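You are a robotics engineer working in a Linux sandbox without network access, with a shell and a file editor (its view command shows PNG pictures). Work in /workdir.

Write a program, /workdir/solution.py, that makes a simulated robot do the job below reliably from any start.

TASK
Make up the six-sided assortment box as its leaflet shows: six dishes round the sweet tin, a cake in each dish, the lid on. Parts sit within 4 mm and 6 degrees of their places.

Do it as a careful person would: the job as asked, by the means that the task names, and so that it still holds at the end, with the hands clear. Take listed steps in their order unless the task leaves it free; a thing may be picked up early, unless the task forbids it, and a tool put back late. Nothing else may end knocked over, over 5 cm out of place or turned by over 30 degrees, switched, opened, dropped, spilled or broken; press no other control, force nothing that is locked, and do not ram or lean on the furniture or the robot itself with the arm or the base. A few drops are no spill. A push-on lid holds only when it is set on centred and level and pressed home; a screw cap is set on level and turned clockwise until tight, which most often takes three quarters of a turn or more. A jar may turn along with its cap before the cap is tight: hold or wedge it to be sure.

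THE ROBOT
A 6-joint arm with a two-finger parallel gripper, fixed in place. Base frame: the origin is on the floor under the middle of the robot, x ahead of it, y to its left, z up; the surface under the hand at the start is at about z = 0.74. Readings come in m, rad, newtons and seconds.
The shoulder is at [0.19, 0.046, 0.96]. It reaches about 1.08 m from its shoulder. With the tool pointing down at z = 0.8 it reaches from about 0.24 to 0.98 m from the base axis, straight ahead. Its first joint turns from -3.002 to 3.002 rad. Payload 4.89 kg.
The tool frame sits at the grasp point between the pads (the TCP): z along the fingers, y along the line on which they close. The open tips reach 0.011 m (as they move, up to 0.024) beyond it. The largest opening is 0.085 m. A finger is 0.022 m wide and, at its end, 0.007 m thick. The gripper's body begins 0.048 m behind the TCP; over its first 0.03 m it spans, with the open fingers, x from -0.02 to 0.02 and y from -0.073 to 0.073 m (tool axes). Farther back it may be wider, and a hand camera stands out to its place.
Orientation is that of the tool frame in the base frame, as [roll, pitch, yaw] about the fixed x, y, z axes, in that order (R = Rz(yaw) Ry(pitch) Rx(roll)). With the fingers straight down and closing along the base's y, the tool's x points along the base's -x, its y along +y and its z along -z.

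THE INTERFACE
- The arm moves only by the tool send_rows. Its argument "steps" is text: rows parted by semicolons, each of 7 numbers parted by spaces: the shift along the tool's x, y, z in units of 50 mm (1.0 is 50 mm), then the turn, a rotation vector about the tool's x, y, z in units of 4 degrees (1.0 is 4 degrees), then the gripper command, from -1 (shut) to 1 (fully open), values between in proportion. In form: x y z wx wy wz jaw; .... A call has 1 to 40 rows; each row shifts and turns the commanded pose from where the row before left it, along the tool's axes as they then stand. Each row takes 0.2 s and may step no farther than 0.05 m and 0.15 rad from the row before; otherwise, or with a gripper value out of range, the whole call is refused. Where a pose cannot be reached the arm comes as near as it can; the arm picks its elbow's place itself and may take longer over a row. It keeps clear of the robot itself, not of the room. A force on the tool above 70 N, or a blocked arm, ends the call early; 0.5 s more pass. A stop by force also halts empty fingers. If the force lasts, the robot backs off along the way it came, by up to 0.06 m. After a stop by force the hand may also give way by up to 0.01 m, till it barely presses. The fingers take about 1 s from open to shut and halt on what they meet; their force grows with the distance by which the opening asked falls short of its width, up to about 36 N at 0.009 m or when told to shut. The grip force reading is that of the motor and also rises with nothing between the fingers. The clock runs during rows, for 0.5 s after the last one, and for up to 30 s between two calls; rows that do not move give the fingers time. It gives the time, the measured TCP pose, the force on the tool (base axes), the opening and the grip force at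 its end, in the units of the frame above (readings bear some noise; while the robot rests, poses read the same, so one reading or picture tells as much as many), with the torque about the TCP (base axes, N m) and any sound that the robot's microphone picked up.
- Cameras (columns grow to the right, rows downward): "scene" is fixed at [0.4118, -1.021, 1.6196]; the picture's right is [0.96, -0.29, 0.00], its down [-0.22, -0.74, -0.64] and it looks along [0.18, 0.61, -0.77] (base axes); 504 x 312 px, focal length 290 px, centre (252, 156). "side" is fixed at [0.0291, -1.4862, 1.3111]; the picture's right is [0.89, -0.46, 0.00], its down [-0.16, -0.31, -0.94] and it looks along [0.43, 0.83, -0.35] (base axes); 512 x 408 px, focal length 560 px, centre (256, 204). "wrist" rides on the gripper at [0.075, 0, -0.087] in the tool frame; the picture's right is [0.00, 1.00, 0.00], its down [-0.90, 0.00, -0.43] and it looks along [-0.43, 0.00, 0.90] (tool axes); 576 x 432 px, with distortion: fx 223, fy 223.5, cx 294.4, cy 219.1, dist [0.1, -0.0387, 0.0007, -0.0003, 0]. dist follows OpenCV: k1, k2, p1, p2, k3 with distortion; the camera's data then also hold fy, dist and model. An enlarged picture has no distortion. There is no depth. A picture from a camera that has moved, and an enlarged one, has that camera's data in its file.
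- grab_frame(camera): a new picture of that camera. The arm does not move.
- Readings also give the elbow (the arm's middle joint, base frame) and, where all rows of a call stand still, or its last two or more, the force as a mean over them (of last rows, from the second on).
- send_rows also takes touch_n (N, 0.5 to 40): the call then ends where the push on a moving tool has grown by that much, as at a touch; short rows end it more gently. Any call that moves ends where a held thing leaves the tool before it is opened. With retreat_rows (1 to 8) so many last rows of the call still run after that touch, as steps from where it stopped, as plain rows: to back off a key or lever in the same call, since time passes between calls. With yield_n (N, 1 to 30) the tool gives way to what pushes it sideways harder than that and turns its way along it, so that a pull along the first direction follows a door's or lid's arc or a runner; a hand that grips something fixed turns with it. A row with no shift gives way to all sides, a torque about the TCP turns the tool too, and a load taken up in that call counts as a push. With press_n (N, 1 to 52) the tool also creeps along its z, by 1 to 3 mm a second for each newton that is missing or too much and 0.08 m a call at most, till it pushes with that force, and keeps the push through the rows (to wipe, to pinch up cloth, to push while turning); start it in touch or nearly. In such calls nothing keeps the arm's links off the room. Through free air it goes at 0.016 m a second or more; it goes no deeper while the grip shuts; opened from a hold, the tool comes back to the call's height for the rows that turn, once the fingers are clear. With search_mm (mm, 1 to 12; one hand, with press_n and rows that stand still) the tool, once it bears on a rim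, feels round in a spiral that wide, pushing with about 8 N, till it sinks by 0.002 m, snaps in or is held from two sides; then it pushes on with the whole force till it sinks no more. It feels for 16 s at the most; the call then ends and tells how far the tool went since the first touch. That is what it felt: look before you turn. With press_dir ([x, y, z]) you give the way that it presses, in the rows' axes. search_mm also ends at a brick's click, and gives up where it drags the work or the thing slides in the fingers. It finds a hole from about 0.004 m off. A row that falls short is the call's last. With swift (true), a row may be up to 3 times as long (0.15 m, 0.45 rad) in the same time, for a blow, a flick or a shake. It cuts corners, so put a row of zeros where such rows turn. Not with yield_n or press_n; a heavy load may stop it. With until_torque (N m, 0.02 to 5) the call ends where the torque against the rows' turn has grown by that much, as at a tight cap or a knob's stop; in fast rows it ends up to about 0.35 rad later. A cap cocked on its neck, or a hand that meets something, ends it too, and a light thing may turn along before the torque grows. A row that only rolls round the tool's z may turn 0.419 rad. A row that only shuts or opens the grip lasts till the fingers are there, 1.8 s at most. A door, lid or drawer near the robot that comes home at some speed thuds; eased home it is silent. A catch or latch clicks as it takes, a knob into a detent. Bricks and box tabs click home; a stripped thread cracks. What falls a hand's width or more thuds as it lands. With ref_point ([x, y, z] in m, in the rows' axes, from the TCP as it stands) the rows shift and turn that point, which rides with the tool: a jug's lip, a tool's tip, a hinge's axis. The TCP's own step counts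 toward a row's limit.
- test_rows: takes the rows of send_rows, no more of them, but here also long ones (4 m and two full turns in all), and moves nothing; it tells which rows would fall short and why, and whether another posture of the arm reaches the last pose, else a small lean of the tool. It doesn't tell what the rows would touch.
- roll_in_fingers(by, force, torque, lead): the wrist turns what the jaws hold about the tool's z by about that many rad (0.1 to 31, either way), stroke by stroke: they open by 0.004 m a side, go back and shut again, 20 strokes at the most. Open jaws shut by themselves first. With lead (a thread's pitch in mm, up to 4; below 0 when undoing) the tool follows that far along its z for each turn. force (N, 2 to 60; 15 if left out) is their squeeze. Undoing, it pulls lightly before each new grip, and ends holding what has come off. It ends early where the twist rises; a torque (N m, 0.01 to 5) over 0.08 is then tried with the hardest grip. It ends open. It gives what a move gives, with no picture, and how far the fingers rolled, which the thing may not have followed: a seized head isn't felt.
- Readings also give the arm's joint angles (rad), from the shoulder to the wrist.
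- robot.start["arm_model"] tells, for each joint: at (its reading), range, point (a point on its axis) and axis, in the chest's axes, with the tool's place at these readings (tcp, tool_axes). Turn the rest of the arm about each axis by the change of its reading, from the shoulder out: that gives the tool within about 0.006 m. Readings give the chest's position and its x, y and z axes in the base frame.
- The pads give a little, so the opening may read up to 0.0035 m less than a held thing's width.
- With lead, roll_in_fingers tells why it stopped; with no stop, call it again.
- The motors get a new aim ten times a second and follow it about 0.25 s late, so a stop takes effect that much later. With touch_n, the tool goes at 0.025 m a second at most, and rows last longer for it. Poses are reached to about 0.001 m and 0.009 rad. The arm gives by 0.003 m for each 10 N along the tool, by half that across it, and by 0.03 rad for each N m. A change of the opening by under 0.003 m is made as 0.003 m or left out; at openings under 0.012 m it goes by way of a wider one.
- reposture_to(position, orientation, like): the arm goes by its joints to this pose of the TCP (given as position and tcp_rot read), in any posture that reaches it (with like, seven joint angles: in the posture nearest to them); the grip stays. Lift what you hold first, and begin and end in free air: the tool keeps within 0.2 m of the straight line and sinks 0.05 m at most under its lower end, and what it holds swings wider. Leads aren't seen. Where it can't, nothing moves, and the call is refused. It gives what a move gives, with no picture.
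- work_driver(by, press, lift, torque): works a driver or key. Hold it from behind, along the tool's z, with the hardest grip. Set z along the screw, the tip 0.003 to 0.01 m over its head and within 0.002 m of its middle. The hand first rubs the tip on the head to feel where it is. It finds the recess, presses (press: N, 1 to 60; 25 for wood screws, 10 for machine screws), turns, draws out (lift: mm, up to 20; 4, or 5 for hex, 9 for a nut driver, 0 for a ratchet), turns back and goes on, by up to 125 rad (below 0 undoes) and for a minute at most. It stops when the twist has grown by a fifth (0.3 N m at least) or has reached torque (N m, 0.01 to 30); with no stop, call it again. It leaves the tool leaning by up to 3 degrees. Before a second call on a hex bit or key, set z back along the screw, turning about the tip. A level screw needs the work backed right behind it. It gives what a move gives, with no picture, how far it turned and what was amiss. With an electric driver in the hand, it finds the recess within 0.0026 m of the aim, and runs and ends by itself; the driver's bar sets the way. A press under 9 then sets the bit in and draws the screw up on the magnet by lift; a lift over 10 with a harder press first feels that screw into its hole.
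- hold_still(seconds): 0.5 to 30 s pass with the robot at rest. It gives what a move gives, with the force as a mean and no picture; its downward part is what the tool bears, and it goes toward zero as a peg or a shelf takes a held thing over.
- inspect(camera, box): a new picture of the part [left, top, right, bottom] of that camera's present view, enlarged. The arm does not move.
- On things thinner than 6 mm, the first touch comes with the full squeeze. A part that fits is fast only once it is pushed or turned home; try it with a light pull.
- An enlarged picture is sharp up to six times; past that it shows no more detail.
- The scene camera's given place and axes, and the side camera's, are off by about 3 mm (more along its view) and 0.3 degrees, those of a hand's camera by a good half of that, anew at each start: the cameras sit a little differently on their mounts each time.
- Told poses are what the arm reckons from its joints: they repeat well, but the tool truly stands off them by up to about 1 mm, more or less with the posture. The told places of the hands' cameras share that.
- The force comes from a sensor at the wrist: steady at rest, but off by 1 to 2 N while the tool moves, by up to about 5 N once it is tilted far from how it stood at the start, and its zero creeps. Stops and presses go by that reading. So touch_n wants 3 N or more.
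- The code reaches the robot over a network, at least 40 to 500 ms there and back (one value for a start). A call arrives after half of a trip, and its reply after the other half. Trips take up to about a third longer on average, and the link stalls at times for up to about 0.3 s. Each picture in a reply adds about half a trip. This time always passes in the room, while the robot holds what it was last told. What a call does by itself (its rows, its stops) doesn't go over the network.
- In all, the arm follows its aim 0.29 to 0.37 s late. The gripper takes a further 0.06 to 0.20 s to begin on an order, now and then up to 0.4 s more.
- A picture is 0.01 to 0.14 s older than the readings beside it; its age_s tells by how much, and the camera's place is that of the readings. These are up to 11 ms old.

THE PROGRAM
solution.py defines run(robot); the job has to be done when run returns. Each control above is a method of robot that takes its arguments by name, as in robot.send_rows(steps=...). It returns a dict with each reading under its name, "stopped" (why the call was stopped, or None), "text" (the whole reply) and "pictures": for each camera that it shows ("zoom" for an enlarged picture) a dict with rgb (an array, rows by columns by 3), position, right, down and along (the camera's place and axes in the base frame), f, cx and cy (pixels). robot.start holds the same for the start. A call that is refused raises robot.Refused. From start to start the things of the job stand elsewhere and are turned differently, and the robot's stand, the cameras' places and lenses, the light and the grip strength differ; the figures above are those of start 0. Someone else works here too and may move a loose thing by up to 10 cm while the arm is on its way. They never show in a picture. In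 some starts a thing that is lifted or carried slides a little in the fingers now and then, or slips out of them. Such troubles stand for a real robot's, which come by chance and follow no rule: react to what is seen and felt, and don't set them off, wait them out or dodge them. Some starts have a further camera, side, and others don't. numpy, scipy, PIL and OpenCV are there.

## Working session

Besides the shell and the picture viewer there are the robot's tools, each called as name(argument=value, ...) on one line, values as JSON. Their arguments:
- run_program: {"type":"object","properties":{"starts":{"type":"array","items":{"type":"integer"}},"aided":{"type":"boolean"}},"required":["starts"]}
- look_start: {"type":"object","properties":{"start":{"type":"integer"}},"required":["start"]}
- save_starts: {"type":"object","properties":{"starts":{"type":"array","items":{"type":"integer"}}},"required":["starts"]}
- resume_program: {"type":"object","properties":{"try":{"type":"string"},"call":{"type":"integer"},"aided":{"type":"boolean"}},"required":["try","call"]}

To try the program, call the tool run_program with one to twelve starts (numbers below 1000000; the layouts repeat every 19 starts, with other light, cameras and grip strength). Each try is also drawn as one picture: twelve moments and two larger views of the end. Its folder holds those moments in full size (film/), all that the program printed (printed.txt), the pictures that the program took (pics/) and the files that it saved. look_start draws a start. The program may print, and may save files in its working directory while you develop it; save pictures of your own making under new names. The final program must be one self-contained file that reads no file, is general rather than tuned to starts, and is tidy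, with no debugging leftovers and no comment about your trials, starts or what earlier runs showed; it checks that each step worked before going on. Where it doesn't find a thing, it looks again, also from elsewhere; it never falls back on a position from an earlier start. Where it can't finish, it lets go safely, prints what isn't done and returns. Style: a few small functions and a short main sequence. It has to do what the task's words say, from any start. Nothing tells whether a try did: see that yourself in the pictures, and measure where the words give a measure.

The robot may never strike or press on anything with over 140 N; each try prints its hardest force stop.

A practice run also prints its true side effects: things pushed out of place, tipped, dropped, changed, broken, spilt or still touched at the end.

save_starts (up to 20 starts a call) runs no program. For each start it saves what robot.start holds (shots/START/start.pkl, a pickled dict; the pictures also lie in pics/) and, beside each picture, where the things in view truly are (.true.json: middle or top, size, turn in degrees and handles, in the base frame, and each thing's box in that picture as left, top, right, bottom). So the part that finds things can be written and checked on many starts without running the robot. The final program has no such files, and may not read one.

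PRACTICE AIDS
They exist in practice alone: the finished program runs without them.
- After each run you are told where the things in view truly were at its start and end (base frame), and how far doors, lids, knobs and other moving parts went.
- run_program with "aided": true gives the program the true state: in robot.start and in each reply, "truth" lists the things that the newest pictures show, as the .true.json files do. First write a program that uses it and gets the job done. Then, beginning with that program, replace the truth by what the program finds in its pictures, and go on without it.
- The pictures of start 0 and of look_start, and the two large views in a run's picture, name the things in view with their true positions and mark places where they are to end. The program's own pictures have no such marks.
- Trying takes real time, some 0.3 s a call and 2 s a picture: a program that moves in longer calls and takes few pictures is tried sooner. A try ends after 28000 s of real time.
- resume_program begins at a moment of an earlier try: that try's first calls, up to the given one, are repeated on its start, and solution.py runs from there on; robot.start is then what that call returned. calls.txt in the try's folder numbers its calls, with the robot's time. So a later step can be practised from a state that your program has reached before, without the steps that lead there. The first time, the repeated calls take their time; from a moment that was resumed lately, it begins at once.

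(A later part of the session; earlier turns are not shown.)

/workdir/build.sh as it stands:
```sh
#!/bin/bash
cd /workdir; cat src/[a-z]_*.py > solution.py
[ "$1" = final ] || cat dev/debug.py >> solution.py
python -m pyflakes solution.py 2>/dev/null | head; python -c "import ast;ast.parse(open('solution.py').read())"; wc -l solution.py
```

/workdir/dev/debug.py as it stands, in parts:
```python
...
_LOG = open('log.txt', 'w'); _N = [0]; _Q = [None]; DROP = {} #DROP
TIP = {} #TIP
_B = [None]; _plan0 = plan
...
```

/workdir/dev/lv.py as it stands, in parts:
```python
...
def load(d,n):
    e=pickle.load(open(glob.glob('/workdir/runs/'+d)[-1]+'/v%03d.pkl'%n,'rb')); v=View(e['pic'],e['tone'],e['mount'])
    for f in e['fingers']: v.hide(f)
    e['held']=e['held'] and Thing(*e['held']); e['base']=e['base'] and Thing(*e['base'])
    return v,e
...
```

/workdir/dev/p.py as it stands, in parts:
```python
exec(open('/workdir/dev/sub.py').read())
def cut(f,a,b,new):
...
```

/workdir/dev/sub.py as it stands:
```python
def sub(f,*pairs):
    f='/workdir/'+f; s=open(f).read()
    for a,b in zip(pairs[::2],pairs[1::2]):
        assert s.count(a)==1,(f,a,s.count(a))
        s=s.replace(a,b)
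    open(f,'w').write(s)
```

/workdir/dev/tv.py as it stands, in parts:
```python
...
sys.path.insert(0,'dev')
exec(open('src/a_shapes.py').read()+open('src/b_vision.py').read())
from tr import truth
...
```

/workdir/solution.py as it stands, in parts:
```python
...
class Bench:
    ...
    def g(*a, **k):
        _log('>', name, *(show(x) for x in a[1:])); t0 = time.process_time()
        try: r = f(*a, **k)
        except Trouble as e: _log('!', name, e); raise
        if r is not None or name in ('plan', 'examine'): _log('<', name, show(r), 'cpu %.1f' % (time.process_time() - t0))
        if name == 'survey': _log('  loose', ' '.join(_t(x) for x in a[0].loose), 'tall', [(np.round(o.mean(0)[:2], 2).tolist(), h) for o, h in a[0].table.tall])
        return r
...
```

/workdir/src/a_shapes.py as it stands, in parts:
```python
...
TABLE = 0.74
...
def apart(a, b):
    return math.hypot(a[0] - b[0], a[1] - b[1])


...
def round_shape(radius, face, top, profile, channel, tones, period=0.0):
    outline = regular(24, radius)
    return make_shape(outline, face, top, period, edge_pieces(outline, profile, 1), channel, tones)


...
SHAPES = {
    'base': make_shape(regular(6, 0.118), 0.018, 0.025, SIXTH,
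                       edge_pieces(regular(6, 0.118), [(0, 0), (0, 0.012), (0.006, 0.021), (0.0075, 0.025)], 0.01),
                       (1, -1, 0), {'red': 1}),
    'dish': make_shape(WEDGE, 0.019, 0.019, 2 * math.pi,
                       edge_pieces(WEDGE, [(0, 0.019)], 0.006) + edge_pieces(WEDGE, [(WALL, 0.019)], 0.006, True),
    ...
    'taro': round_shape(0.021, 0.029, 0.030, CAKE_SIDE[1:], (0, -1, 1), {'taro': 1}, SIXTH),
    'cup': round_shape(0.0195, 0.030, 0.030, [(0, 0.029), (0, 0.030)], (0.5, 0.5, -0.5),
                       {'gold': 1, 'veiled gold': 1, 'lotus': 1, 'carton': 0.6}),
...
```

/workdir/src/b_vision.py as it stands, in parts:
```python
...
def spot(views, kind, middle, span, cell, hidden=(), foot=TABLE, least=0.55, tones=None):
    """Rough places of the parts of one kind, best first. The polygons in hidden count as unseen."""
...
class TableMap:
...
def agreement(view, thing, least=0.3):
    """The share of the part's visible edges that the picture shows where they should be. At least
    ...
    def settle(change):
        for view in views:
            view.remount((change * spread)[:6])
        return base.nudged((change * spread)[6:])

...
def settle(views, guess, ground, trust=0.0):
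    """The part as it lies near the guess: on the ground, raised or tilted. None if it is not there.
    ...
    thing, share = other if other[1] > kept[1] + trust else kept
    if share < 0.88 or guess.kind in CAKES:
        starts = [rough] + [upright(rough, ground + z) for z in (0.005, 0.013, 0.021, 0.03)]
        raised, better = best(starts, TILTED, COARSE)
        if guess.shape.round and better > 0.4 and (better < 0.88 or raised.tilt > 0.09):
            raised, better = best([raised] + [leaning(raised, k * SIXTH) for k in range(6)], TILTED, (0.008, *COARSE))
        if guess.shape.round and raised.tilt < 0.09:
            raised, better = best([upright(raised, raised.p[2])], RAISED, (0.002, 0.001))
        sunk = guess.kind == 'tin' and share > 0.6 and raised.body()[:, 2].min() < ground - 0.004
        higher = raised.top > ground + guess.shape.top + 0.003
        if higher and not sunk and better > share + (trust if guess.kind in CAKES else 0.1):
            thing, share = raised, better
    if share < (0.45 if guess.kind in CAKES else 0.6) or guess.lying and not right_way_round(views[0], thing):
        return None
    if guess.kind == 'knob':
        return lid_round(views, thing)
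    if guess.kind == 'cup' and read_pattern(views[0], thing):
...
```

View /workdir/dev/z.png

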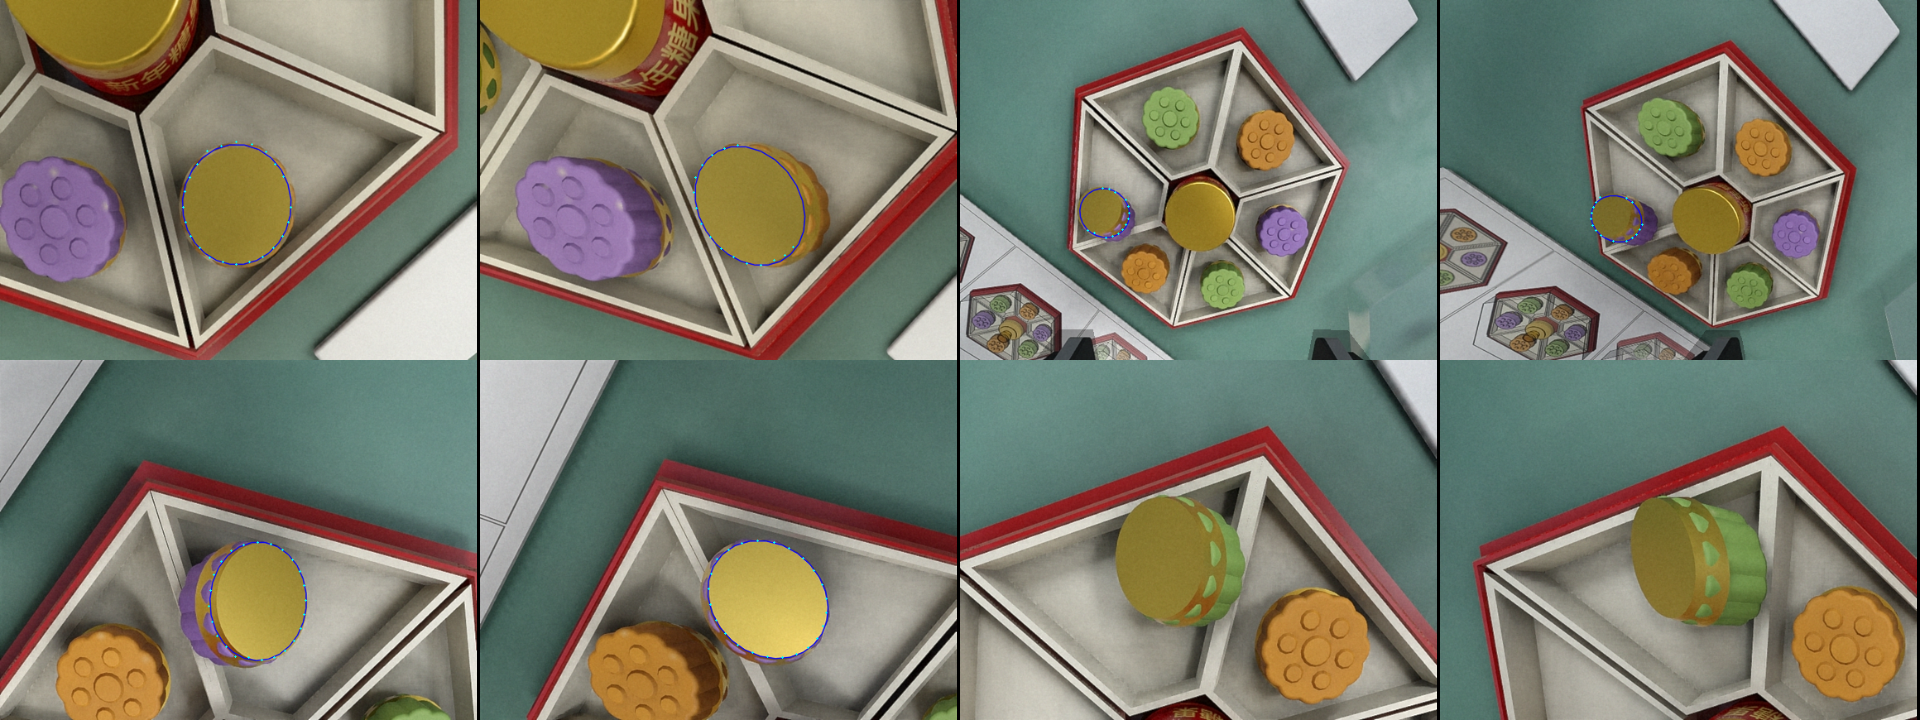

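```bash
cd /workdir && cat > dev/t.py <<'E'
exec(open('/workdir/dev/lv.py').read())
cases=[(29,582,(.588,.231,0)),(29,554,(.588,.231,0)),(36,192,(.680,-.104,.008)),(36,190,(.680,-.104,.008)),(36,164,(.448,-.337,0)),(40,165,(.429,-.749,0)),(23,181,(.533,-.445,0)),(23,340,(.877,-.110,.008)),(23,348,(.877,-.110,.008)),(23,364,(.877,-.110,.008)),(23,191,(.76,-.116,.008)),(23,199,(.76,-.116,.008)),(23,223,(.76,-.116,.008))]
V=[[load(f'037_start{r}',n+k)[0] for k in (0,1)] for r,n,p in cases]
tones=SHAPES['cup'].tones
for rad,prof,ch in [(0.0195,[(0,0.029),(0,0.03)],(1,0,-1)),(0.02,[(0,0.029),(0,0.03)],(1,0,-0.8)),(0.0215,[(0,0.020),(0.002,0.03)],(1,0,-1)),(0.0215,[(0,0.020),(0.002,0.03)],(1,-0.5,-0.5))]:
    SHAPES['cup']=round_shape(rad,0.03,0.03,prof,ch,tones); print(rad,prof,ch)
    for (r,n,p),vs in zip(cases,V):
        gs=[g for g in spot(vs[:1],'cup',p,0.1,0.001,[],TABLE+p[2],0.3) if apart(g.p,p)<0.015]
        th=next(filter(None,(settle(vs,g,TABLE+p[2]) for g in gs)),None)
        print('-' if th is None else '%.0f,z%.0f,t%.0f,q%.2f'%(apart(th.p,p)*1e3,(th.p[2]-TABLE)*1e3,math.degrees(th.tilt),np.mean([agreement(v,th) for v in vs])),end=' | ')
    print()
E
python dev/t.py
```

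```text
0.0195 [(0, 0.029), (0, 0.03)] (1, 0, -1)
1,z0,t0,q1.00 | 0,z0,t0,q1.00 | - | 4,z11,t10,q0.88 | 1,z0,t0,q0.88 | 1,z0,t0,q1.00 | 0,z0,t0,q0.94 | 10,z17,t28,q1.00 | 10,z16,t26,q1.00 | 10,z16,t28,q0.98 | 2,z8,t0,q0.60 | 10,z28,t19,q0.71 | 5,z17,t12,q0.77 | 
0.02 [(0, 0.029), (0, 0.03)] (1, 0, -0.8)
1,z0,t0,q0.96 | 0,z0,t0,q1.00 | 4,z10,t8,q1.00 | 1,z8,t0,q0.96 | 4,z3,t7,q0.96 | 1,z0,t0,q0.88 | 1,z0,t0,q0.77 | 6,z15,t19,q0.77 | 8,z12,t21,q0.85 | 13,z10,t26,q0.69 | 6,z14,t12,q0.81 | 6,z12,t13,q0.81 | 5,z14,t12,q0.81 | 
0.0215 [(0, 0.02), (0.002, 0.03)] (1, 0, -1)
10,z2,t30,q0.92 | 1,z0,t0,q0.71 | 1,z8,t0,q0.77 | 0,z8,t0,q0.92 | 1,z0,t0,q0.88 | 1,z0,t0,q0.98 | 0,z0,t0,q0.88 | 10,z18,t28,q0.96 | 5,z12,t13,q0.98 | 11,z18,t29,q0.90 | 11,z18,t30,q0.98 | 10,z17,t30,q0.98 | 10,z18,t31,q1.00 | 
0.0215 [(0, 0.02), (0.002, 0.03)] (1, -0.5, -0.5)
1,z0,t0,q0.92 | 7,z2,t23,q0.75 | 1,z8,t0,q0.75 | 1,z8,t0,q0.90 | 1,z0,t0,q0.92 | 1,z0,t0,q0.96 | 13,z2,t35,q0.96 | 10,z18,t29,q0.94 | 5,z12,t12,q0.98 | 10,z18,t29,q0.94 | 10,z17,t29,q0.98 | 11,z17,t30,q0.96 | 10,z18,t31,q1.00 | 
```

```bash
cd /workdir && python - <<'E'
exec(open('dev/sub.py').read())
sub('src/a_shapes.py',"""round_shape(0.0195, 0.030, 0.030, [(0, 0.029), (0, 0.030)], (0.5, 0.5, -0.5),""",
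"""round_shape(0.0215, 0.030, 0.030, [(0, 0.020), (0.002, 0.030)], (1, 0, -1),""")
sub('src/b_vision.py',"sunk = guess.kind == 'tin' and share","sunk = guess.shape.round and share")
E
python dev/t.py | sed -n 5,6p; ./build.sh; sed -i "s/TIP = {} #TIP/TIP = {'cake':0.6,'flip':0.55} #TIP/" solution.py
```

```text
0.0215 [(0, 0.02), (0.002, 0.03)] (1, 0, -1)
1,z0,t0,q0.81 | 1,z0,t0,q0.71 | 1,z8,t0,q0.77 | 0,z8,t0,q0.92 | 1,z0,t0,q0.88 | 1,z0,t0,q0.98 | 0,z0,t0,q0.88 | 10,z18,t28,q0.96 | 5,z12,t13,q0.98 | 11,z18,t29,q0.90 | 11,z18,t30,q0.98 | 10,z17,t30,q0.98 | 10,z18,t31,q1.00 | 
1545 solution.py
```

run_program(starts=[43,23,29,36,40,33], aided=true)

```text
start 43: the program ran to its end; ended at 3156 s after 1535 calls; force stops 0; side effects: none; picture: runs/038_start43/film.png
truly, at the start (base frame, m): assortment box base middle [0.752, 0.093, 0.752], turned -88.0 degrees; wedge dish middle [0.472, 0.282, 0.749], turned -90.0 degrees; wedge dish middle [0.559, 0.481, 0.749], turned 30.0 degrees; wedge dish middle [0.691, 0.318, 0.749], turned 107.0 degrees; wedge dish middle [0.718, 0.502, 0.749], turned -77.0 degrees; wedge dish middle [0.827, 0.339, 0.749], turned 74.0 degrees; wedge dish middle [0.987, 0.433, 0.749], turned -136.0 degrees; lotus cake middle [0.504, 0.112, 0.755], turned 172.0 degrees; mung bean cake middle [0.582, -0.224, 0.761], turned -90.0 degrees; taro cake middle [0.496, -0.077, 0.755], turned -126.0 degrees; lotus cake middle [0.504, -0.17, 0.755], turned -111.0 degrees; mung bean cake middle [0.494, 0.001, 0.755], turned -49.0 degrees; taro cake middle [0.504, -0.258, 0.755], turned 114.0 degrees; round sweet tin middle [0.428, -0.216, 0.762], turned 95.0 degrees; assortment box lid middle [0.78, -0.185, 0.778],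 turned -60.0 degrees; cake board middle [0.582, -0.11, 0.743], turned -90.0 degrees
truly, at the end (base frame, m): assortment box base middle [0.752, 0.092, 0.752], turned -88.0 degrees; wedge dish middle [0.786, 0.153, 0.754], turned -28.0 degrees; wedge dish middle [0.714, 0.151, 0.754], turned 32.0 degrees; wedge dish middle [0.822, 0.095, 0.754], turned -88.0 degrees; wedge dish middle [0.682, 0.091, 0.754], turned 92.0 degrees; wedge dish middle [0.788, 0.032, 0.754], turned -148.0 degrees; wedge dish middle [0.718, 0.031, 0.754], turned 152.0 degrees; lotus cake middle [0.677, 0.09, 0.764], turned 31.0 degrees; mung bean cake middle [0.718, 0.025, 0.764], turned -88.0 degrees; taro cake middle [0.713, 0.156, 0.764], turned 153.0 degrees; lotus cake middle [0.827, 0.094, 0.764], turned -148.0 degrees; mung bean cake middle [0.787, 0.159, 0.764], turned -28.0 degrees; taro cake middle [0.79, 0.029, 0.764], turned 151.0 degrees; round sweet tin middle [0.752, 0.092, 0.767], turned 96.0 degrees; assortment box lid middle [0.752, 0.091, 0.79], turned -88.0 degrees; cake board middle [0.582, -0.11, 0.743], turned -90.0 degrees
Part 2: the dish no longer lies where it was.
Part 4: the move was stopped: stopped in row 5: the held thing left the tool; the commanded pose is now the measured one.
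Part 8: tipped on purpose.
Part 8: flipped on purpose.
Part 8: a cake lies upside down.
Part 8: the move was stopped: stopped in row 4: the held thing left the tool; the commanded pose is now the measured one.
Part 8: the move was stopped: stopped in row 5: the held thing left the tool; the commanded pose is now the measured one.
Part 8: the cup is not in the fingers.
Part 8: the move was stopped: stopped in row 9: the held thing left the tool; the commanded pose is now the measured one.
Part 10: the move was stopped: stopped in row 17: the held thing left the tool; the commanded pose is now the measured one.
Part 10: the move was stopped: stopped in row 5: the held thing left the tool; the commanded pose is now the measured one.
Part 11: flipped on purpose.
Part 11: a cake lies upside down.
Part 11: the move was stopped: stopped in row 4: the held thing left the tool; the commanded pose is now the measured one.
Part 11: the cup is not in the fingers.
Part 11: the move was stopped: stopped in row 14: the held thing left the tool; the commanded pose is now the measured one.
Part 11: a cake lies upside down.
Part 11: the move was stopped: stopped in row 14: the held thing left the tool; the commanded pose is now the measured one.
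Part 12: tipped on purpose.
Part 13: tipped on purpose.
Part 13: the lying taro no longer lies where it was.
Part 13: flipped on purpose.
Part 13: a cake lies upside down.
Part 13: the move was stopped: stopped in row 3: the held thing left the tool; the commanded pose is now the measured one.
Part 13: the cup is not in the fingers.
Part 13: the move was stopped: stopped in row 5: the held thing left the tool; the commanded pose is now the measured one.
Part 13: the move was stopped: stopped in row 14: the held thing left the tool; the commanded pose is now the measured one.
t 3155 views 598 packed 14
err d0.6/0 d1.4/0 d1.0/0 d1.4/0 d1.4/0 d1.3/0 t0.0/0 l0.6/0 m0.8/0 t0.8/1 l0.6/1 m1.4/0 t1.8/1 l1.0/0

start 23: the program ran to its end; ended at 3199 s after 1602 calls; force stops 0; side effects: none; picture: runs/038_start23/film.png
truly, at the start (base frame, m): assortment box base middle [0.819, -0.053, 0.752], turned -88.0 degrees; wedge dish middle [0.61, 0.175, 0.749], turned -116.0 degrees; wedge dish middle [0.648, 0.328, 0.749], turned 89.0 degrees; wedge dish middle [0.784, 0.189, 0.749], turned -92.0 degrees; wedge dish middle [0.766, 0.346, 0.749], turned 111.0 degrees; wedge dish middle [0.901, 0.181, 0.749], turned 101.0 degrees; wedge dish middle [0.915, 0.336, 0.749], turned -3.0 degrees; lotus cake middle [0.588, -0.317, 0.758], turned 86.0 degrees; mung bean cake middle [0.592, -0.377, 0.759], turned -90.0 degrees; taro cake middle [0.607, -0.173, 0.761], turned -2.0 degrees; lotus cake middle [0.54, -0.203, 0.755], turned 115.0 degrees; mung bean cake middle [0.544, 0.034, 0.755], turned -130.0 degrees; taro cake middle [0.479, -0.37, 0.755], turned 155.0 degrees; round sweet tin middle [0.85, -0.383, 0.762], turned -81.0 degrees; assortment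 box lid middle [0.83, -0.335, 0.778], turned -60.0 degrees; cake board middle [0.632, -0.26, 0.743], turned -90.0 degrees
truly, at the end (base frame, m): assortment box base middle [0.82, -0.051, 0.752], turned -88.0 degrees; wedge dish middle [0.853, 0.01, 0.754], turned -28.0 degrees; wedge dish middle [0.751, -0.052, 0.754], turned 91.0 degrees; wedge dish middle [0.889, -0.05, 0.754], turned -88.0 degrees; wedge dish middle [0.784, 0.009, 0.754], turned 32.0 degrees; wedge dish middle [0.786, -0.112, 0.754], turned 152.0 degrees; wedge dish middle [0.857, -0.11, 0.754], turned -148.0 degrees; lotus cake middle [0.895, -0.049, 0.764], turned 92.0 degrees; mung bean cake middle [0.854, 0.014, 0.764], turned -85.0 degrees; taro cake middle [0.58, 0.004, 0.761], turned 44.0 degrees; lotus cake middle [0.745, -0.213, 0.755], turned -49.0 degrees; mung bean cake middle [0.767, -0.301, 0.761], turned 149.0 degrees; taro cake middle [0.78, 0.013, 0.764], turned 152.0 degrees; round sweet tin middle [0.821, -0.05, 0.767], turned -77.0 degrees; assortment box lid middle [0.66, 0.199, 0.778], turned -57.0 degrees
Part 7: the move was stopped: stopped in row 7: the held thing left the tool; the commanded pose is now the measured one.
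Part 8: tipped on purpose.
Part 8: the lying lotus no longer lies where it was.
Part 9: tipped on purpose.
Part 9: flipped on purpose.
Part 9: a cake lies upside down.
Part 9: the move was stopped: stopped in row 3: the held thing left the tool; the commanded pose is now the measured one.
Part 9: the move was stopped: stopped in row 12: the held thing left the tool; the commanded pose is now the measured one.
Part 9: the cup is not in the fingers.
Part 9: the move was stopped: stopped in row 3: the held thing left the tool; the commanded pose is now the measured one.
Part 9: the move was stopped: stopped in row 5: the held thing left the tool; the commanded pose is now the measured one.
Part 10: tipped on purpose.
Part 10: flipped on purpose.
Part 10: a cake lies upside down.
Part 10: the cup is not in the fingers.
Part 10: the cup is not in the fingers.
Part 10: the cup is not in the fingers.
Part 11: flipped on purpose.
Part 11: a cake lies upside down.
Part 11: the cup no longer lies where it was.
Part 11: the move was stopped: stopped in row 9: the held thing left the tool; the commanded pose is now the measured one.
Part 11: the cup is not in the fingers.
Part 11: the cup is not in the fingers.
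Part 11: the move was stopped: stopped in row 7: the held thing left the tool; the commanded pose is now the measured one.
Part 11: the cup cannot be moved aside.
Part 11: the cup cannot be moved aside.
Part 11: the cup cannot be moved aside.
Part 11: the cup cannot be moved aside.
Part 11: the cup is not in the fingers.
Part 11: the cup cannot be moved aside.
Part 11: the cup cannot be moved aside.
Not done: the lotus could not be put in its place. Still to pack: lotus, mung, taro, lid
t 3198 views 651 packed 10
err d1.7/0 d0.8/0 d1.3/0 d1.7/1 d1.4/0 d0.4/0 t1.4/0 l0.6/0 m1.7/3 t0.5/0 l150.0/0 m148.4/3 t150.5/0 l296.8/29

start 29: the program ran to its end; ended at 2078 s after 1060 calls; force stops 0; side effects: none; picture: runs/038_start29/film.png
truly, at the start (base frame, m): assortment box base middle [0.763, 0.049, 0.752], turned -89.0 degrees; wedge dish middle [0.518, 0.314, 0.749], turned -10.0 degrees; wedge dish middle [0.474, 0.44, 0.749], turned 177.0 degrees; wedge dish middle [0.678, 0.276, 0.749], turned 111.0 degrees; wedge dish middle [0.658, 0.445, 0.749], turned -28.0 degrees; wedge dish middle [0.838, 0.282, 0.749], turned -95.0 degrees; wedge dish middle [0.946, 0.442, 0.749], turned 142.0 degrees; lotus cake middle [0.573, 0.159, 0.755], turned 121.0 degrees; mung bean cake middle [0.469, -0.017, 0.755], turned -169.0 degrees; taro cake middle [0.497, 0.22, 0.755], turned -123.0 degrees; lotus cake middle [0.389, -0.231, 0.755], turned -159.0 degrees; mung bean cake middle [0.459, 0.058, 0.755], turned 48.0 degrees; taro cake middle [0.462, -0.096, 0.755], turned 140.0 degrees; round sweet tin middle [0.661, -0.388, 0.762], turned -104.0 degrees; assortment box lid middle [0.792, -0.269, 0.778], turned -65.0 degrees
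truly, at the end (base frame, m): assortment box base middle [0.762, 0.049, 0.752], turned -89.0 degrees; wedge dish middle [0.726, 0.109, 0.754], turned 31.0 degrees; wedge dish middle [0.727, -0.012, 0.754], turned 151.0 degrees; wedge dish middle [0.832, 0.05, 0.754], turned -89.0 degrees; wedge dish middle [0.692, 0.048, 0.754], turned 91.0 degrees; wedge dish middle [0.796, 0.11, 0.754], turned -29.0 degrees; wedge dish middle [0.798, -0.011, 0.754], turned -149.0 degrees; lotus cake middle [0.837, 0.05, 0.764], turned 91.0 degrees; mung bean cake middle [0.726, -0.017, 0.764], turned -149.0 degrees; taro cake middle [0.8, -0.015, 0.764], turned -89.0 degrees; lotus cake middle [0.688, 0.048, 0.764], turned -149.0 degrees; mung bean cake middle [0.799, 0.115, 0.764], turned 31.0 degrees; taro cake middle [0.723, 0.114, 0.764], turned 151.0 degrees; round sweet tin middle [0.762, 0.05, 0.767], turned -103.0 degrees; assortment box lid middle [0.761, 0.048, 0.79], turned -89.0 degrees; assortment box leaflet middle [1.0, 0.121, 0.873], turned -89.0 degrees
Part 6: the move was stopped: stopped in row 25: the held thing left the tool; the commanded pose is now the measured one.
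Part 6: the move was stopped: stopped in row 5: the held thing left the tool; the commanded pose is now the measured one.
Part 10: tipped on purpose.
Part 10: flipped on purpose.
Part 10: a cake lies upside down.
Part 10: the cup is not in the fingers.
Part 10: the cup is not in the fingers.
Part 10: the cup is not in the fingers.
Part 10: the move was stopped: stopped in row 10: the held thing left the tool; the commanded pose is now the measured one.
Part 13: flipped on purpose.
Part 13: a cake lies upside down.
Part 13: the cup is not in the fingers.
Part 13: the cup is not in the fingers.
Part 13: the move was stopped: stopped in row 5: the held thing left the tool; the commanded pose is now the measured one.
t 2076 views 405 packed 14
err d0.2/0 d0.2/0 d0.1/0 d0.2/0 d1.1/0 d0.1/0 t1.0/0 l0.3/0 m0.8/0 t0.8/0 l1.0/0 m0.5/0 t0.7/0 l1.4/0

start 36: the program ran to its end; ended at 1422 s after 873 calls; force stops 0; side effects: none; picture: runs/038_start36/film.png
truly, at the start (base frame, m): assortment box base middle [0.757, -0.12, 0.752], turned -94.0 degrees; wedge dish middle [0.545, 0.137, 0.749], turned -10.0 degrees; wedge dish middle [0.465, 0.288, 0.749], turned 133.0 degrees; wedge dish middle [0.697, 0.147, 0.749], turned 104.0 degrees; wedge dish middle [0.687, 0.32, 0.749], turned -180.0 degrees; wedge dish middle [0.843, 0.132, 0.749], turned -93.0 degrees; wedge dish middle [0.881, 0.294, 0.749], turned -155.0 degrees; lotus cake middle [0.575, -0.088, 0.761], turned 95.0 degrees; mung bean cake middle [0.509, -0.175, 0.755], turned -8.0 degrees; taro cake middle [0.582, 0.041, 0.755], turned 44.0 degrees; lotus cake middle [0.462, -0.245, 0.755], turned 152.0 degrees; mung bean cake middle [0.449, -0.012, 0.755], turned 153.0 degrees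; taro cake middle [0.49, -0.355, 0.755], turned 36.0 degrees; round sweet tin middle [0.493, -0.564, 0.762], turned 31.0 degrees; assortment box lid middle [0.78, -0.385, 0.778], turned -60.0 degrees; cake board middle [0.582, -0.31, 0.743], turned -90.0 degrees
truly, at the end (base frame, m): assortment box base middle [0.757, -0.12, 0.752], turned -94.0 degrees; wedge dish middle [0.727, -0.057, 0.754], turned 26.0 degrees; wedge dish middle [0.716, -0.175, 0.754], turned 146.0 degrees; wedge dish middle [0.797, -0.063, 0.754], turned -35.0 degrees; wedge dish middle [0.687, -0.113, 0.754], turned 86.0 degrees; wedge dish middle [0.826, -0.127, 0.754], turned -94.0 degrees; wedge dish middle [0.787, -0.183, 0.754], turned -154.0 degrees; lotus cake middle [0.832, -0.125, 0.764], turned 85.0 degrees; mung bean cake middle [0.799, -0.059, 0.764], turned -35.0 degrees; taro cake middle [0.725, -0.053, 0.764], turned 26.0 degrees; lotus cake middle [0.682, -0.114, 0.764], turned 146.0 degrees; mung bean cake middle [0.714, -0.182, 0.764], turned 146.0 degrees; taro cake middle [0.789, -0.188, 0.764], turned 25.0 degrees; round sweet tin middle [0.757, -0.121, 0.767], turned 26.0 degrees; assortment box lid middle [0.757, -0.121, 0.79], turned -35.0 degrees; cake board middle [0.582, -0.31, 0.743], turned -90.0 degrees
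Part 11: tipped on purpose.
Part 11: flipped on purpose.
Part 11: a cake lies upside down.
Part 11: the cup is not in the fingers.
Part 11: the cup is not in the fingers.
Part 11: the cup is not in the fingers.
Part 11: the cup is not in the fingers.
Part 12: tipped on purpose.
t 1422 views 332 packed 14
err d2.3/0 d1.3/1 d0.7/0 d2.1/0 d3.6/0 d0.7/0 t1.0/0 l0.3/1 m1.2/1 t1.0/0 l0.8/0 m1.1/0 t1.1/1 l1.0/1

start 40: the program ran to its end; ended at 1492 s after 783 calls; force stops 0; side effects: none; picture: runs/038_start40/film.png
truly, at the start (base frame, m): assortment box base middle [0.766, -0.304, 0.752], turned -88.0 degrees; wedge dish middle [0.431, -0.099, 0.749], turned 153.0 degrees; wedge dish middle [0.464, 0.072, 0.749], turned 165.0 degrees; wedge dish middle [0.693, -0.071, 0.749], turned 100.0 degrees; wedge dish middle [0.656, 0.1, 0.749], turned -56.0 degrees; wedge dish middle [0.83, -0.015, 0.749], turned 24.0 degrees; wedge dish middle [0.991, 0.067, 0.749], turned 159.0 degrees; lotus cake middle [0.573, -0.2, 0.755], turned 140.0 degrees; mung bean cake middle [0.395, -0.523, 0.755], turned -20.0 degrees; taro cake middle [0.601, -0.302, 0.761], turned 2.0 degrees; lotus cake middle [0.429, -0.435, 0.755], turned 60.0 degrees; mung bean cake middle [0.478, -0.248, 0.755], turned 115.0 degrees; taro cake middle [0.471, -0.733, 0.755], turned -140.0 degrees; round sweet tin middle [0.739, -0.636, 0.762], turned -68.0 degrees; assortment box lid middle [0.78, -0.585, 0.778], turned -60.0 degrees
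truly, at the end (base frame, m): assortment box base middle [0.765, -0.302, 0.752], turned -88.0 degrees; wedge dish middle [0.729, -0.242, 0.754], turned 32.0 degrees; wedge dish middle [0.731, -0.363, 0.754], turned 152.0 degrees; wedge dish middle [0.835, -0.301, 0.754], turned -88.0 degrees; wedge dish middle [0.695, -0.304, 0.754], turned 92.0 degrees; wedge dish middle [0.798, -0.24, 0.754], turned -28.0 degrees; wedge dish middle [0.802, -0.361, 0.754], turned -148.0 degrees; lotus cake middle [0.842, -0.311, 0.764], turned 126.0 degrees; mung bean cake middle [0.395, -0.523, 0.755], turned -20.0 degrees; taro cake middle [0.601, -0.302, 0.761], turned 2.0 degrees; lotus cake middle [0.366, -0.377, 0.755], turned 56.0 degrees; mung bean cake middle [0.478, -0.248, 0.755], turned 115.0 degrees; taro cake middle [0.471, -0.733, 0.755], turned -140.0 degrees; round sweet tin middle [0.764, -0.301, 0.767], turned -66.0 degrees; assortment box lid middle [0.655, -0.02, 0.778], turned -60.0 degrees; cake board middle [0.582, -0.51, 0.743], turned -90.0 degrees
Part 8: tipped on purpose.
Part 8: flipped on purpose.
Part 8: a cake lies upside down.
Part 8: the move was stopped: stopped in row 3: the held thing left the tool; the commanded pose is now the measured one.
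Part 8: the cup is not in the fingers.
Part 8: the lotus does not go down into its place.
Part 8: the lotus does not go down into its place.
Part 8: the lotus does not go down into its place.
Part 8: the lotus does not go down into its place.
Part 8: the lotus does not go down into its place.
Part 8: the lotus does not go down into its place.
Part 8: the lotus does not go down into its place.
Part 8: the lotus no longer lies where it was.
Part 8: the move was stopped: stopped in row 14: the held thing left the tool; the commanded pose is now the measured one.
Not done: the lotus could not be put in its place. Still to pack: lotus, mung, taro, lotus, mung, taro, lid
t 1491 views 260 packed 7
err d1.4/0 d0.2/0 d1.3/0 d0.4/0 d1.4/0 d0.4/0 t1.4/0 l11.8/26 m322.4/23 t139.6/30 l152.1/26 m279.0/23 t213.4/30 l302.7/28

start 33: the program ran to its end; ended at 1402 s after 786 calls; force stops 0; side effects: lotus cake broken; picture: runs/038_start33/film.png
truly, at the start (base frame, m): assortment box base middle [0.756, -0.033, 0.752], turned -90.0 degrees; wedge dish middle [0.611, 0.193, 0.749], turned -94.0 degrees; wedge dish middle [0.464, 0.33, 0.749], turned 137.0 degrees; wedge dish middle [0.928, 0.365, 0.749], turned -74.0 degrees; wedge dish middle [0.715, 0.362, 0.749], turned 87.0 degrees; wedge dish middle [0.769, 0.223, 0.749], turned -160.0 degrees; wedge dish middle [0.819, 0.38, 0.749], turned 93.0 degrees; lotus cake middle [0.502, -0.049, 0.755], turned 112.0 degrees; mung bean cake middle [0.434, -0.216, 0.755], turned 84.0 degrees; taro cake middle [0.491, 0.051, 0.755], turned -73.0 degrees; lotus cake middle [0.49, -0.129, 0.755], turned 84.0 degrees; mung bean cake middle [0.476, -0.357, 0.755], turned -124.0 degrees; taro cake middle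 [0.472, -0.504, 0.755], turned -46.0 degrees; round sweet tin middle [0.781, -0.314, 0.762], turned -106.0 degrees; assortment box lid middle [0.78, -0.285, 0.778], turned -60.0 degrees; cake board middle [0.582, -0.21, 0.743], turned -90.0 degrees
truly, at the end (base frame, m): assortment box base middle [0.756, -0.033, 0.752], turned -90.0 degrees; wedge dish middle [0.793, 0.027, 0.754], turned -30.0 degrees; wedge dish middle [0.687, -0.031, 0.754], turned 90.0 degrees; wedge dish middle [0.792, -0.093, 0.754], turned -151.0 degrees; wedge dish middle [0.722, 0.028, 0.754], turned 30.0 degrees; wedge dish middle [0.826, -0.033, 0.754], turned -90.0 degrees; wedge dish middle [0.721, -0.093, 0.754], turned 150.0 degrees; lotus cake middle [0.833, -0.026, 0.764], turned 167.0 degrees; mung bean cake middle [0.434, -0.216, 0.755], turned 84.0 degrees; taro cake middle [0.491, 0.051, 0.755], turned -73.0 degrees; lotus cake middle [0.486, -0.128, 0.755], turned 80.0 degrees; mung bean cake middle [0.476, -0.357, 0.755], turned -124.0 degrees; taro cake middle [0.472, -0.504, 0.755], turned -46.0 degrees; round sweet tin middle [0.757, -0.032, 0.767], turned -106.0 degrees; assortment box lid middle [0.6, 0.219, 0.778], turned -60.0 degrees; cake board middle [0.582, -0.21, 0.743], turned -90.0 degrees
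Part 8: tipped on purpose.
Part 8: flipped on purpose.
Part 8: a cake lies upside down.
Part 8: the cup is not in the fingers.
Part 8: the move was stopped: stopped in row 15: the held thing left the tool; the commanded pose is now the measured one.
Part 8: the lotus does not go down into its place.
Part 8: the lotus does not go down into its place.
Part 8: the lotus does not go down into its place.
Part 8: the lotus does not go down into its place.
Part 8: the move was stopped: stopped in row 2: the held thing left the tool; the commanded pose is now the measured one.
Part 8: the move was stopped: stopped in row 2: the held thing left the tool; the commanded pose is now the measured one.
Part 8: the lotus does not go down into its place.
Part 8: the lotus does not go down into its place.
Part 8: the lotus does not go down into its place.
Not done: the lotus could not be put in its place. Still to pack: lotus, mung, taro, lotus, mung, taro, lid
t 1402 views 254 packed 7
err d0.0/0 d2.1/0 d1.1/0 d2.2/0 d0.6/0 d1.2/1 t1.4/0 l7.3/17 m436.7/6 t228.3/17 l152.2/17 m308.0/6 t337.2/17 l296.4/30
```

```bash
cd /workdir && for r in 40 33; do echo == $r; grep -vE "genexpr|knob|refind|review|text|send" runs/038_start$r/log.txt | awk '/FLIP in box/{on=1} on' | sed 's/  */ /g; s/tall .*//; s/the commanded pose.*//' | cut -c1-150 | grep -vE "> (plan|lower|free_hand)|! (move_in|set_aside)" | head -48; done
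```

```text
== 40
 609.5 FLIP in box cup(842.2 -307.9 z25.0 y0.0 t0.0)
 616.4 > move_in 7
 616.4 > examine lotus(842.2 -307.9 z13.0 y0.0 t0.0)
 626.4 settle#108 settled lotus(840.2 -305.9 z8.0 y0.0 t0.0) -> None 1.00 0.96 0.96 0.98 0.96 0.94 0.96 0.96 0.90
 626.4 settle#108 settled lotus(776.2 -302.9 z8.0 y0.0 t0.0) -> None 0.33 0.31 0.15 0.31 0.29 0.29 0.25 0.31 0.32
 626.4 fit#108 best_turn lying lotus(839.8 -303.3 z8.0 y87.9 t0.0) q0.44 d [-1.4 0.3 0. ] [ 0. 0. -2.1]
 626.4 fit#108 best_turn lying lotus(838.7 -302.9 z8.0 y135.5 t0.0) q0.41 d [-0.2 1.8 0. ] [ 0. 0. 15.5]
 626.4 fit#108 best_turn lying lotus(837.6 -304.2 z8.0 y150.8 t0.0) q0.41 d [1.1 3.3 0. ] [0. 0. 0.8]
 626.4 fit#108 best_turn lying lotus(838.2 -305.8 z8.0 y172.2 t0.0) q0.44 d [1.9 3.9 0. ] [ 0. 0. -7.8]
 626.4 fit#108 best_turn lying lotus(839.5 -306.2 z8.0 y-146.8 t0.0) q0.44 d [2.8 3.5 0. ] [0. 0. 3.2]
 626.4 fit#108 best_turn lying lotus(839.0 -308.1 z8.0 y-123.6 t0.0) q0.50 d [6. 2.1 0. ] [ 0. 0. -3.6]
 626.4 fit#108 best_turn lying lotus(840.5 -308.6 z8.0 y-96.3 t0.0) q0.50 d [6.7 0.3 0. ] [ 0. 0. -6.3]
 626.4 fit#108 best_turn lying lotus(841.3 -307.0 z8.0 y-55.0 t0.0) q0.47 d [ 5. -1.6 0. ] [0. 0. 5.]
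 626.4 fit#108 best_turn lying lotus(839.3 -305.7 z8.0 y-17.4 t0.0) q0.44 d [ 1.1 -3.8 0. ] [ 0. 0. 12.6]
 626.4 fit#108 best_turn lying lotus(838.8 -306.1 z8.0 y11.6 t0.0) q0.56 d [-1.4 -4.3 0. ] [ 0. 0. 11.6]
 626.4 fit#108 best_turn lying lotus(838.9 -306.5 z8.0 y36.1 t0.0) q0.53 d [-3.4 -3.4 0. ] [0. 0. 6.1]
 626.4 fit#108 best_turn lying lotus(839.4 -305.3 z8.0 y56.1 t0.0) q0.44 d [-3.3 -1. 0. ] [ 0. 0. -3.9]
 626.4 settle#108 settled lying lotus(838.8 -306.1 z8.0 y11.6 t0.0) -> None 0.50 0.56 0.59 0.66 0.75 0.41 0.50 0.69
 634.4 settle#110 settled lotus(841.2 -306.9 z8.0 y0.0 t0.0) -> None 1.00 1.00 1.00 0.96 0.98 0.93 0.71 0.46 1.00
 634.4 settle#110 settled lotus(775.2 -309.9 z8.0 y0.0 t0.0) -> None 0.29 0.33 0.33 0.38 0.38 0.33 0.23 0.23
 634.4 settle#110 settled lotus(751.2 -296.9 z8.0 y0.0 t0.0) -> None 0.17 0.15 0.15 0.23 0.25 0.23 0.28 0.23
 634.4 fit#110 best_turn lying lotus(839.1 -306.0 z8.0 y51.0 t0.0) q0.28 d [-6.5 0.7 0. ] [0. 0. 6.]
 634.4 fit#110 best_turn lying lotus(839.8 -306.6 z8.0 y69.4 t0.0) q0.44 d [-5.7 3. 0. ] [ 0. 0. -5.6]
 634.4 fit#110 best_turn lying lotus(841.0 -305.2 z8.0 y99.5 t0.0) q0.31 d [-2.4 3.9 0. ] [ 0. 0. -5.5]
 634.4 fit#110 best_turn lying lotus(839.1 -304.4 z8.0 y125.3 t0.0) q0.50 d [1.8 5.4 0. ] [ 0. 0. -9.7]
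 634.4 fit#110 best_turn lying lotus(836.9 -305.8 z8.0 y172.0 t0.0) q0.36 d [6. 5.7 0. ] [0. 0. 7.]
 634.4 fit#110 best_turn lying lotus(837.5 -307.2 z8.0 y-164.6 t0.0) q0.39 d [7.8 3.4 0. ] [0. 0. 0.4]
 634.4 fit#110 best_turn lying lotus(838.3 -308.1 z8.0 y-129.7 t0.0) q0.39 d [8.5 0.3 0. ] [0. 0. 5.3]
 634.4 fit#110 best_turn lying lotus(839.9 -308.3 z8.0 y-101.1 t0.0) q0.37 d [ 7.3 -2.4 0. ] [0. 0. 3.9]
 634.4 fit#110 best_turn lying lotus(841.5 -309.1 z8.0 y-77.4 t0.0) q0.36 d [ 6.3 -4.5 0. ] [ 0. 0. -2.4]
 634.4 fit#110 best_turn lying lotus(843.6 -308.8 z8.0 y-40.9 t0.0) q0.34 d [ 4.5 -5.3 0. ] [0. 0. 4.1]
 634.4 fit#110 best_turn lying lotus(841.9 -306.8 z8.0 y-14.0 t0.0) q0.44 d [-0.9 -5.3 0. ] [0. 0. 1.]
 634.4 fit#110 best_turn lying lotus(839.3 -305.7 z8.0 y24.1 t0.0) q0.41 d [-5.7 -2.5 0. ] [0. 0. 9.1]
 634.4 settle#110 settled lying lotus(839.1 -304.4 z8.0 y125.3 t0.0) -> None 0.44 0.53 0.53 0.50 0.47 0.47 0.22 0.19
 634.4 fit#110 best_turn lying lotus(742.4 -292.2 z8.0 y7.9 t0.0) q0.06 d [ 0. -2.4 0. ] [0. 0. 2.9]
 634.4 fit#110 best_turn lying lotus(746.5 -296.6 z8.0 y32.3 t0.0) q0.12 d [-0.3 -8. 0. ] [ 0. 0. -2.7]
 634.4 fit#110 best_turn lying lotus(750.6 -298.4 z8.0 y62.9 t0.0) q0.16 d [ -4.2 -11.2 0. ] [ 0. 0. -2.1]
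 634.4 fit#110 best_turn lying lotus(742.5 -291.6 z8.0 y94.9 t0.0) q0.06 d [-1.8 -0.2 0. ] [ 0. 0. -0.1]
 634.4 fit#110 best_turn lying lotus(752.9 -294.2 z8.0 y133.2 t0.0) q0.32 d [-9.7 -6.3 0. ] [0. 0. 8.2]
 634.4 fit#110 best_turn lying lotus(741.9 -290.5 z8.0 y155.2 t0.0) q0.06 d [-0. 0.7 0. ] [0. 0. 0.2]
 634.4 fit#110 best_turn lying lotus(750.6 -286.0 z8.0 y-177.8 t0.0) q0.10 d [-8.7 -3.2 0. ] [ 0. 0. -2.8]
 634.4 fit#110 best_turn lying lotus(746.6 -288.7 z8.0 y-146.1 t0.0) q0.12 d [-4.3 1.6 0. ] [ 0. 0. -1.1]
 634.4 fit#110 best_turn lying lotus(742.2 -289.9 z8.0 y-115.0 t0.0) q0.00 d [ 0. -0. 0.] [ 0. 0. -0.]
 634.4 fit#110 best_turn lying lotus(742.0 -292.5 z8.0 y-84.4 t0.0) q0.03 d [ 2.6 -0.4 0. ] [0. 0. 0.6]
 634.4 fit#110 best_turn lying lotus(743.7 -289.9 z8.0 y-55.1 t0.0) q0.06 d [0.9 1.2 0. ] [ 0. 0. -0.1]
 634.4 fit#110 best_turn lying lotus(743.6 -286.3 z8.0 y-25.9 t0.0) q0.03 d [-0.2 3.9 0. ] [ 0. 0. -0.9]
 634.4 settle#110 settled lying lotus(750.6 -298.4 z8.0 y62.9 t0.0) -> None 0.31 0.19 0.19 0.28 0.28 0.22 0.19 0.29
 634.4 < examine None cpu 5.5
== 33
 575.4 FLIP in box cup(832.0 -27.4 z25.0 y0.0 t0.0)
 582.1 > move_in 7
 582.1 > examine lotus(832.0 -27.4 z13.0 y0.0 t0.0)
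 592.6 settle#108 settled lotus(832.0 -28.4 z8.0 y0.0 t0.0) -> None 1.00 0.94 0.94 1.00 0.96 0.96 0.96 0.96 0.96 0.96 0.88 0.96 0.96 1.00 1.00
 592.6 settle#108 settled lotus(768.0 -32.4 z8.0 y0.0 t0.0) -> None 0.33 0.21 0.15 0.39 0.34 0.22 0.19 0.29
 592.6 fit#108 best_turn lying lotus(830.9 -28.1 z8.0 y42.3 t0.0) q0.47 d [-4.1 0.3 0. ] [ 0. 0. -2.7]
 592.6 fit#108 best_turn lying lotus(833.3 -27.3 z8.0 y69.2 t0.0) q0.34 d [-2. 0.1 0. ] [ 0. 0. -5.8]
 592.6 fit#108 best_turn lying lotus(832.7 -24.8 z8.0 y97.0 t0.0) q0.44 d [0.9 1.1 0. ] [ 0. 0. -8.]
 592.6 fit#108 best_turn lying lotus(829.5 -25.7 z8.0 y141.9 t0.0) q0.41 d [3. 3.3 0. ] [0. 0. 6.9]
 592.6 fit#108 best_turn lying lotus(830.9 -28.1 z8.0 y168.8 t0.0) q0.50 d [2.2 3.4 0. ] [0. 0. 3.8]
 592.6 fit#108 best_turn lying lotus(832.1 -27.4 z8.0 y-163.8 t0.0) q0.50 d [2.4 1.4 0. ] [0. 0. 1.2]
 592.6 fit#108 best_turn lying lotus(831.2 -27.3 z8.0 y-146.2 t0.0) q0.47 d [ 3.3 -0.6 0. ] [ 0. 0. -11.2]
 592.6 fit#108 best_turn lying lotus(831.6 -31.1 z8.0 y-111.4 t0.0) q0.38 d [ 6.1 -0.8 0. ] [ 0. 0. -6.4]
 592.6 fit#108 best_turn lying lotus(833.3 -30.2 z8.0 y-67.7 t0.0) q0.44 d [ 4.5 -1.9 0. ] [0. 0. 7.3]
 592.6 fit#108 best_turn lying lotus(832.7 -28.1 z8.0 y-40.8 t0.0) q0.50 d [ 1. -2.8 0. ] [0. 0. 4.2]
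 592.6 fit#108 best_turn lying lotus(831.3 -27.4 z8.0 y-9.1 t0.0) q0.44 d [-2.1 -2.6 0. ] [0. 0. 5.9]
 592.6 fit#108 best_turn lying lotus(830.6 -27.7 z8.0 y18.2 t0.0) q0.53 d [-3.8 -1.4 0. ] [0. 0. 3.2]
 592.6 settle#108 settled lying lotus(830.6 -27.7 z8.0 y18.2 t0.0) -> None 0.50 0.53 0.59 0.75 0.84 0.50 0.38 0.44
 600.4 settle#110 settled lotus(834.0 -29.4 z8.0 y0.0 t0.0) -> None 0.96 0.92 0.92 0.92 0.92 0.67 0.58 0.58 0.90
 600.4 settle#110 settled lotus(766.0 -41.4 z8.0 y0.0 t0.0) -> None 0.29 0.25 0.23 0.25 0.25 0.23 0.23 0.23 0.27
 600.4 settle#110 settled lotus(773.0 -23.4 z8.0 y0.0 t0.0) -> None 0.25 0.06 0.19 0.23 0.25 0.23 0.12 0.21 0.23
 600.4 fit#110 best_turn lying lotus(831.5 -25.5 z8.0 y130.7 t0.0) q0.22 d [-4. -1. 0.] [ 0. 0. -4.3]
 600.4 fit#110 best_turn lying lotus(829.5 -26.7 z8.0 y167.0 t0.0) q0.38 d [-2.3 2.8 0. ] [0. 0. 2.]
 600.4 fit#110 best_turn lying lotus(829.3 -28.6 z8.0 y-169.9 t0.0) q0.41 d [0.1 5.4 0. ] [ 0. 0. -4.9]
 600.4 fit#110 best_turn lying lotus(830.7 -29.4 z8.0 y-140.6 t0.0) q0.34 d [2.4 6.2 0. ] [ 0. 0. -5.6]
 600.4 fit#110 best_turn lying lotus(830.2 -28.2 z8.0 y-108.8 t0.0) q0.47 d [4.1 3.4 0. ] [ 0. 0. -3.8]
 600.4 fit#110 best_turn lying lotus(831.8 -31.6 z8.0 y-83.4 t0.0) q0.34 d [8.9 1.6 0. ] [ 0. 0. -8.4]
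 600.4 fit#110 best_turn lying lotus(834.2 -29.2 z8.0 y-39.0 t0.0) q0.53 d [8.5 0.3 0. ] [0. 0. 6.]
 600.4 fit#110 best_turn lying lotus(833.1 -27.5 z8.0 y-21.0 t0.0) q0.38 d [ 6. -2.7 0. ] [ 0. 0. -6.]
 600.4 fit#110 best_turn lying lotus(830.9 -27.7 z8.0 y18.5 t0.0) q0.34 d [ 1.7 -4.9 0. ] [0. 0. 3.5]
 600.4 fit#110 best_turn lying lotus(831.2 -28.3 z8.0 y46.8 t0.0) q0.41 d [-1.2 -5.7 0. ] [0. 0. 1.8]
 600.4 fit#110 best_turn lying lotus(831.2 -27.2 z8.0 y77.6 t0.0) q0.34 d [-2.8 -4.1 0. ] [0. 0. 2.6]
 600.4 fit#110 best_turn lying lotus(831.9 -25.9 z8.0 y102.6 t0.0) q0.44 d [-3.4 -3.1 0. ] [ 0. 0. -2.4]
 600.4 settle#110 settled lying lotus(834.2 -29.2 z8.0 y-39.0 t0.0) -> None 0.44 0.53 0.47 0.47 0.44 0.41 0.22 0.19
 600.4 < examine None cpu 5.1
 600.4 > survey 0.0
 629.1 settle#112 settled lotus(829.8 -29.9 z8.0 y0.0 t0.0) -> None 1.00 0.92 0.92 0.98 0.94 0.96 0.52 0.23 0.92
 629.1 settle#112 settled lotus(757.8 -19.9 z8.0 y0.0 t0.0) -> None 0.25 0.27 0.27 0.27 0.31 0.31 0.29 0.29 0.29
 629.1 settle#112 settled lotus(752.8 -41.9 z8.0 y0.0 t0.0) -> None 0.29 0.19 0.19 0.27 0.29 0.31 0.31 0.40 0.42
 629.1 fit#112 best_turn lying lotus(830.9 -29.8 z8.0 y60.5 t0.0) q0.50 d [-9.1 -0.7 0. ] [ 0. 0. 15.5]
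 629.1 fit#112 best_turn lying lotus(832.8 -28.2 z8.0 y74.5 t0.0) q0.34 d [-6.2 2.5 0. ] [ 0. 0. -0.5]
 629.1 fit#112 best_turn lying lotus(834.2 -24.3 z8.0 y103.2 t0.0) q0.22 d [-0.7 2.9 0. ] [ 0. 0. -1.8]
 629.1 fit#112 best_turn lying lotus(829.1 -23.9 z8.0 y134.3 t0.0) q0.34 d [4.7 6.1 0. ] [ 0. 0. -0.7]
 629.1 fit#112 best_turn lying lotus(829.5 -26.5 z8.0 y174.5 t0.0) q0.34 d [6.1 5.4 0. ] [0. 0. 9.5]
 629.1 fit#112 best_turn lying lotus(838.6 -25.0 z8.0 y-157.7 t0.0) q0.56 d [-1.2 2.5 0. ] [0. 0. 7.3]
 629.1 fit#112 best_turn lying lotus(834.6 -24.7 z8.0 y-133.2 t0.0) q0.53 d [ 2.8 -0.3 0. ] [0. 0. 1.8]
 629.1 fit#112 best_turn lying lotus(832.2 -28.6 z8.0 y-103.0 t0.0) q0.38 d [ 6.7 -3. 0. ] [0. 0. 2.]
 629.1 fit#112 best_turn lying lotus(833.2 -31.6 z8.0 y-82.0 t0.0) q0.34 d [ 7.4 -5.8 0. ] [ 0. 0. -7.]
```

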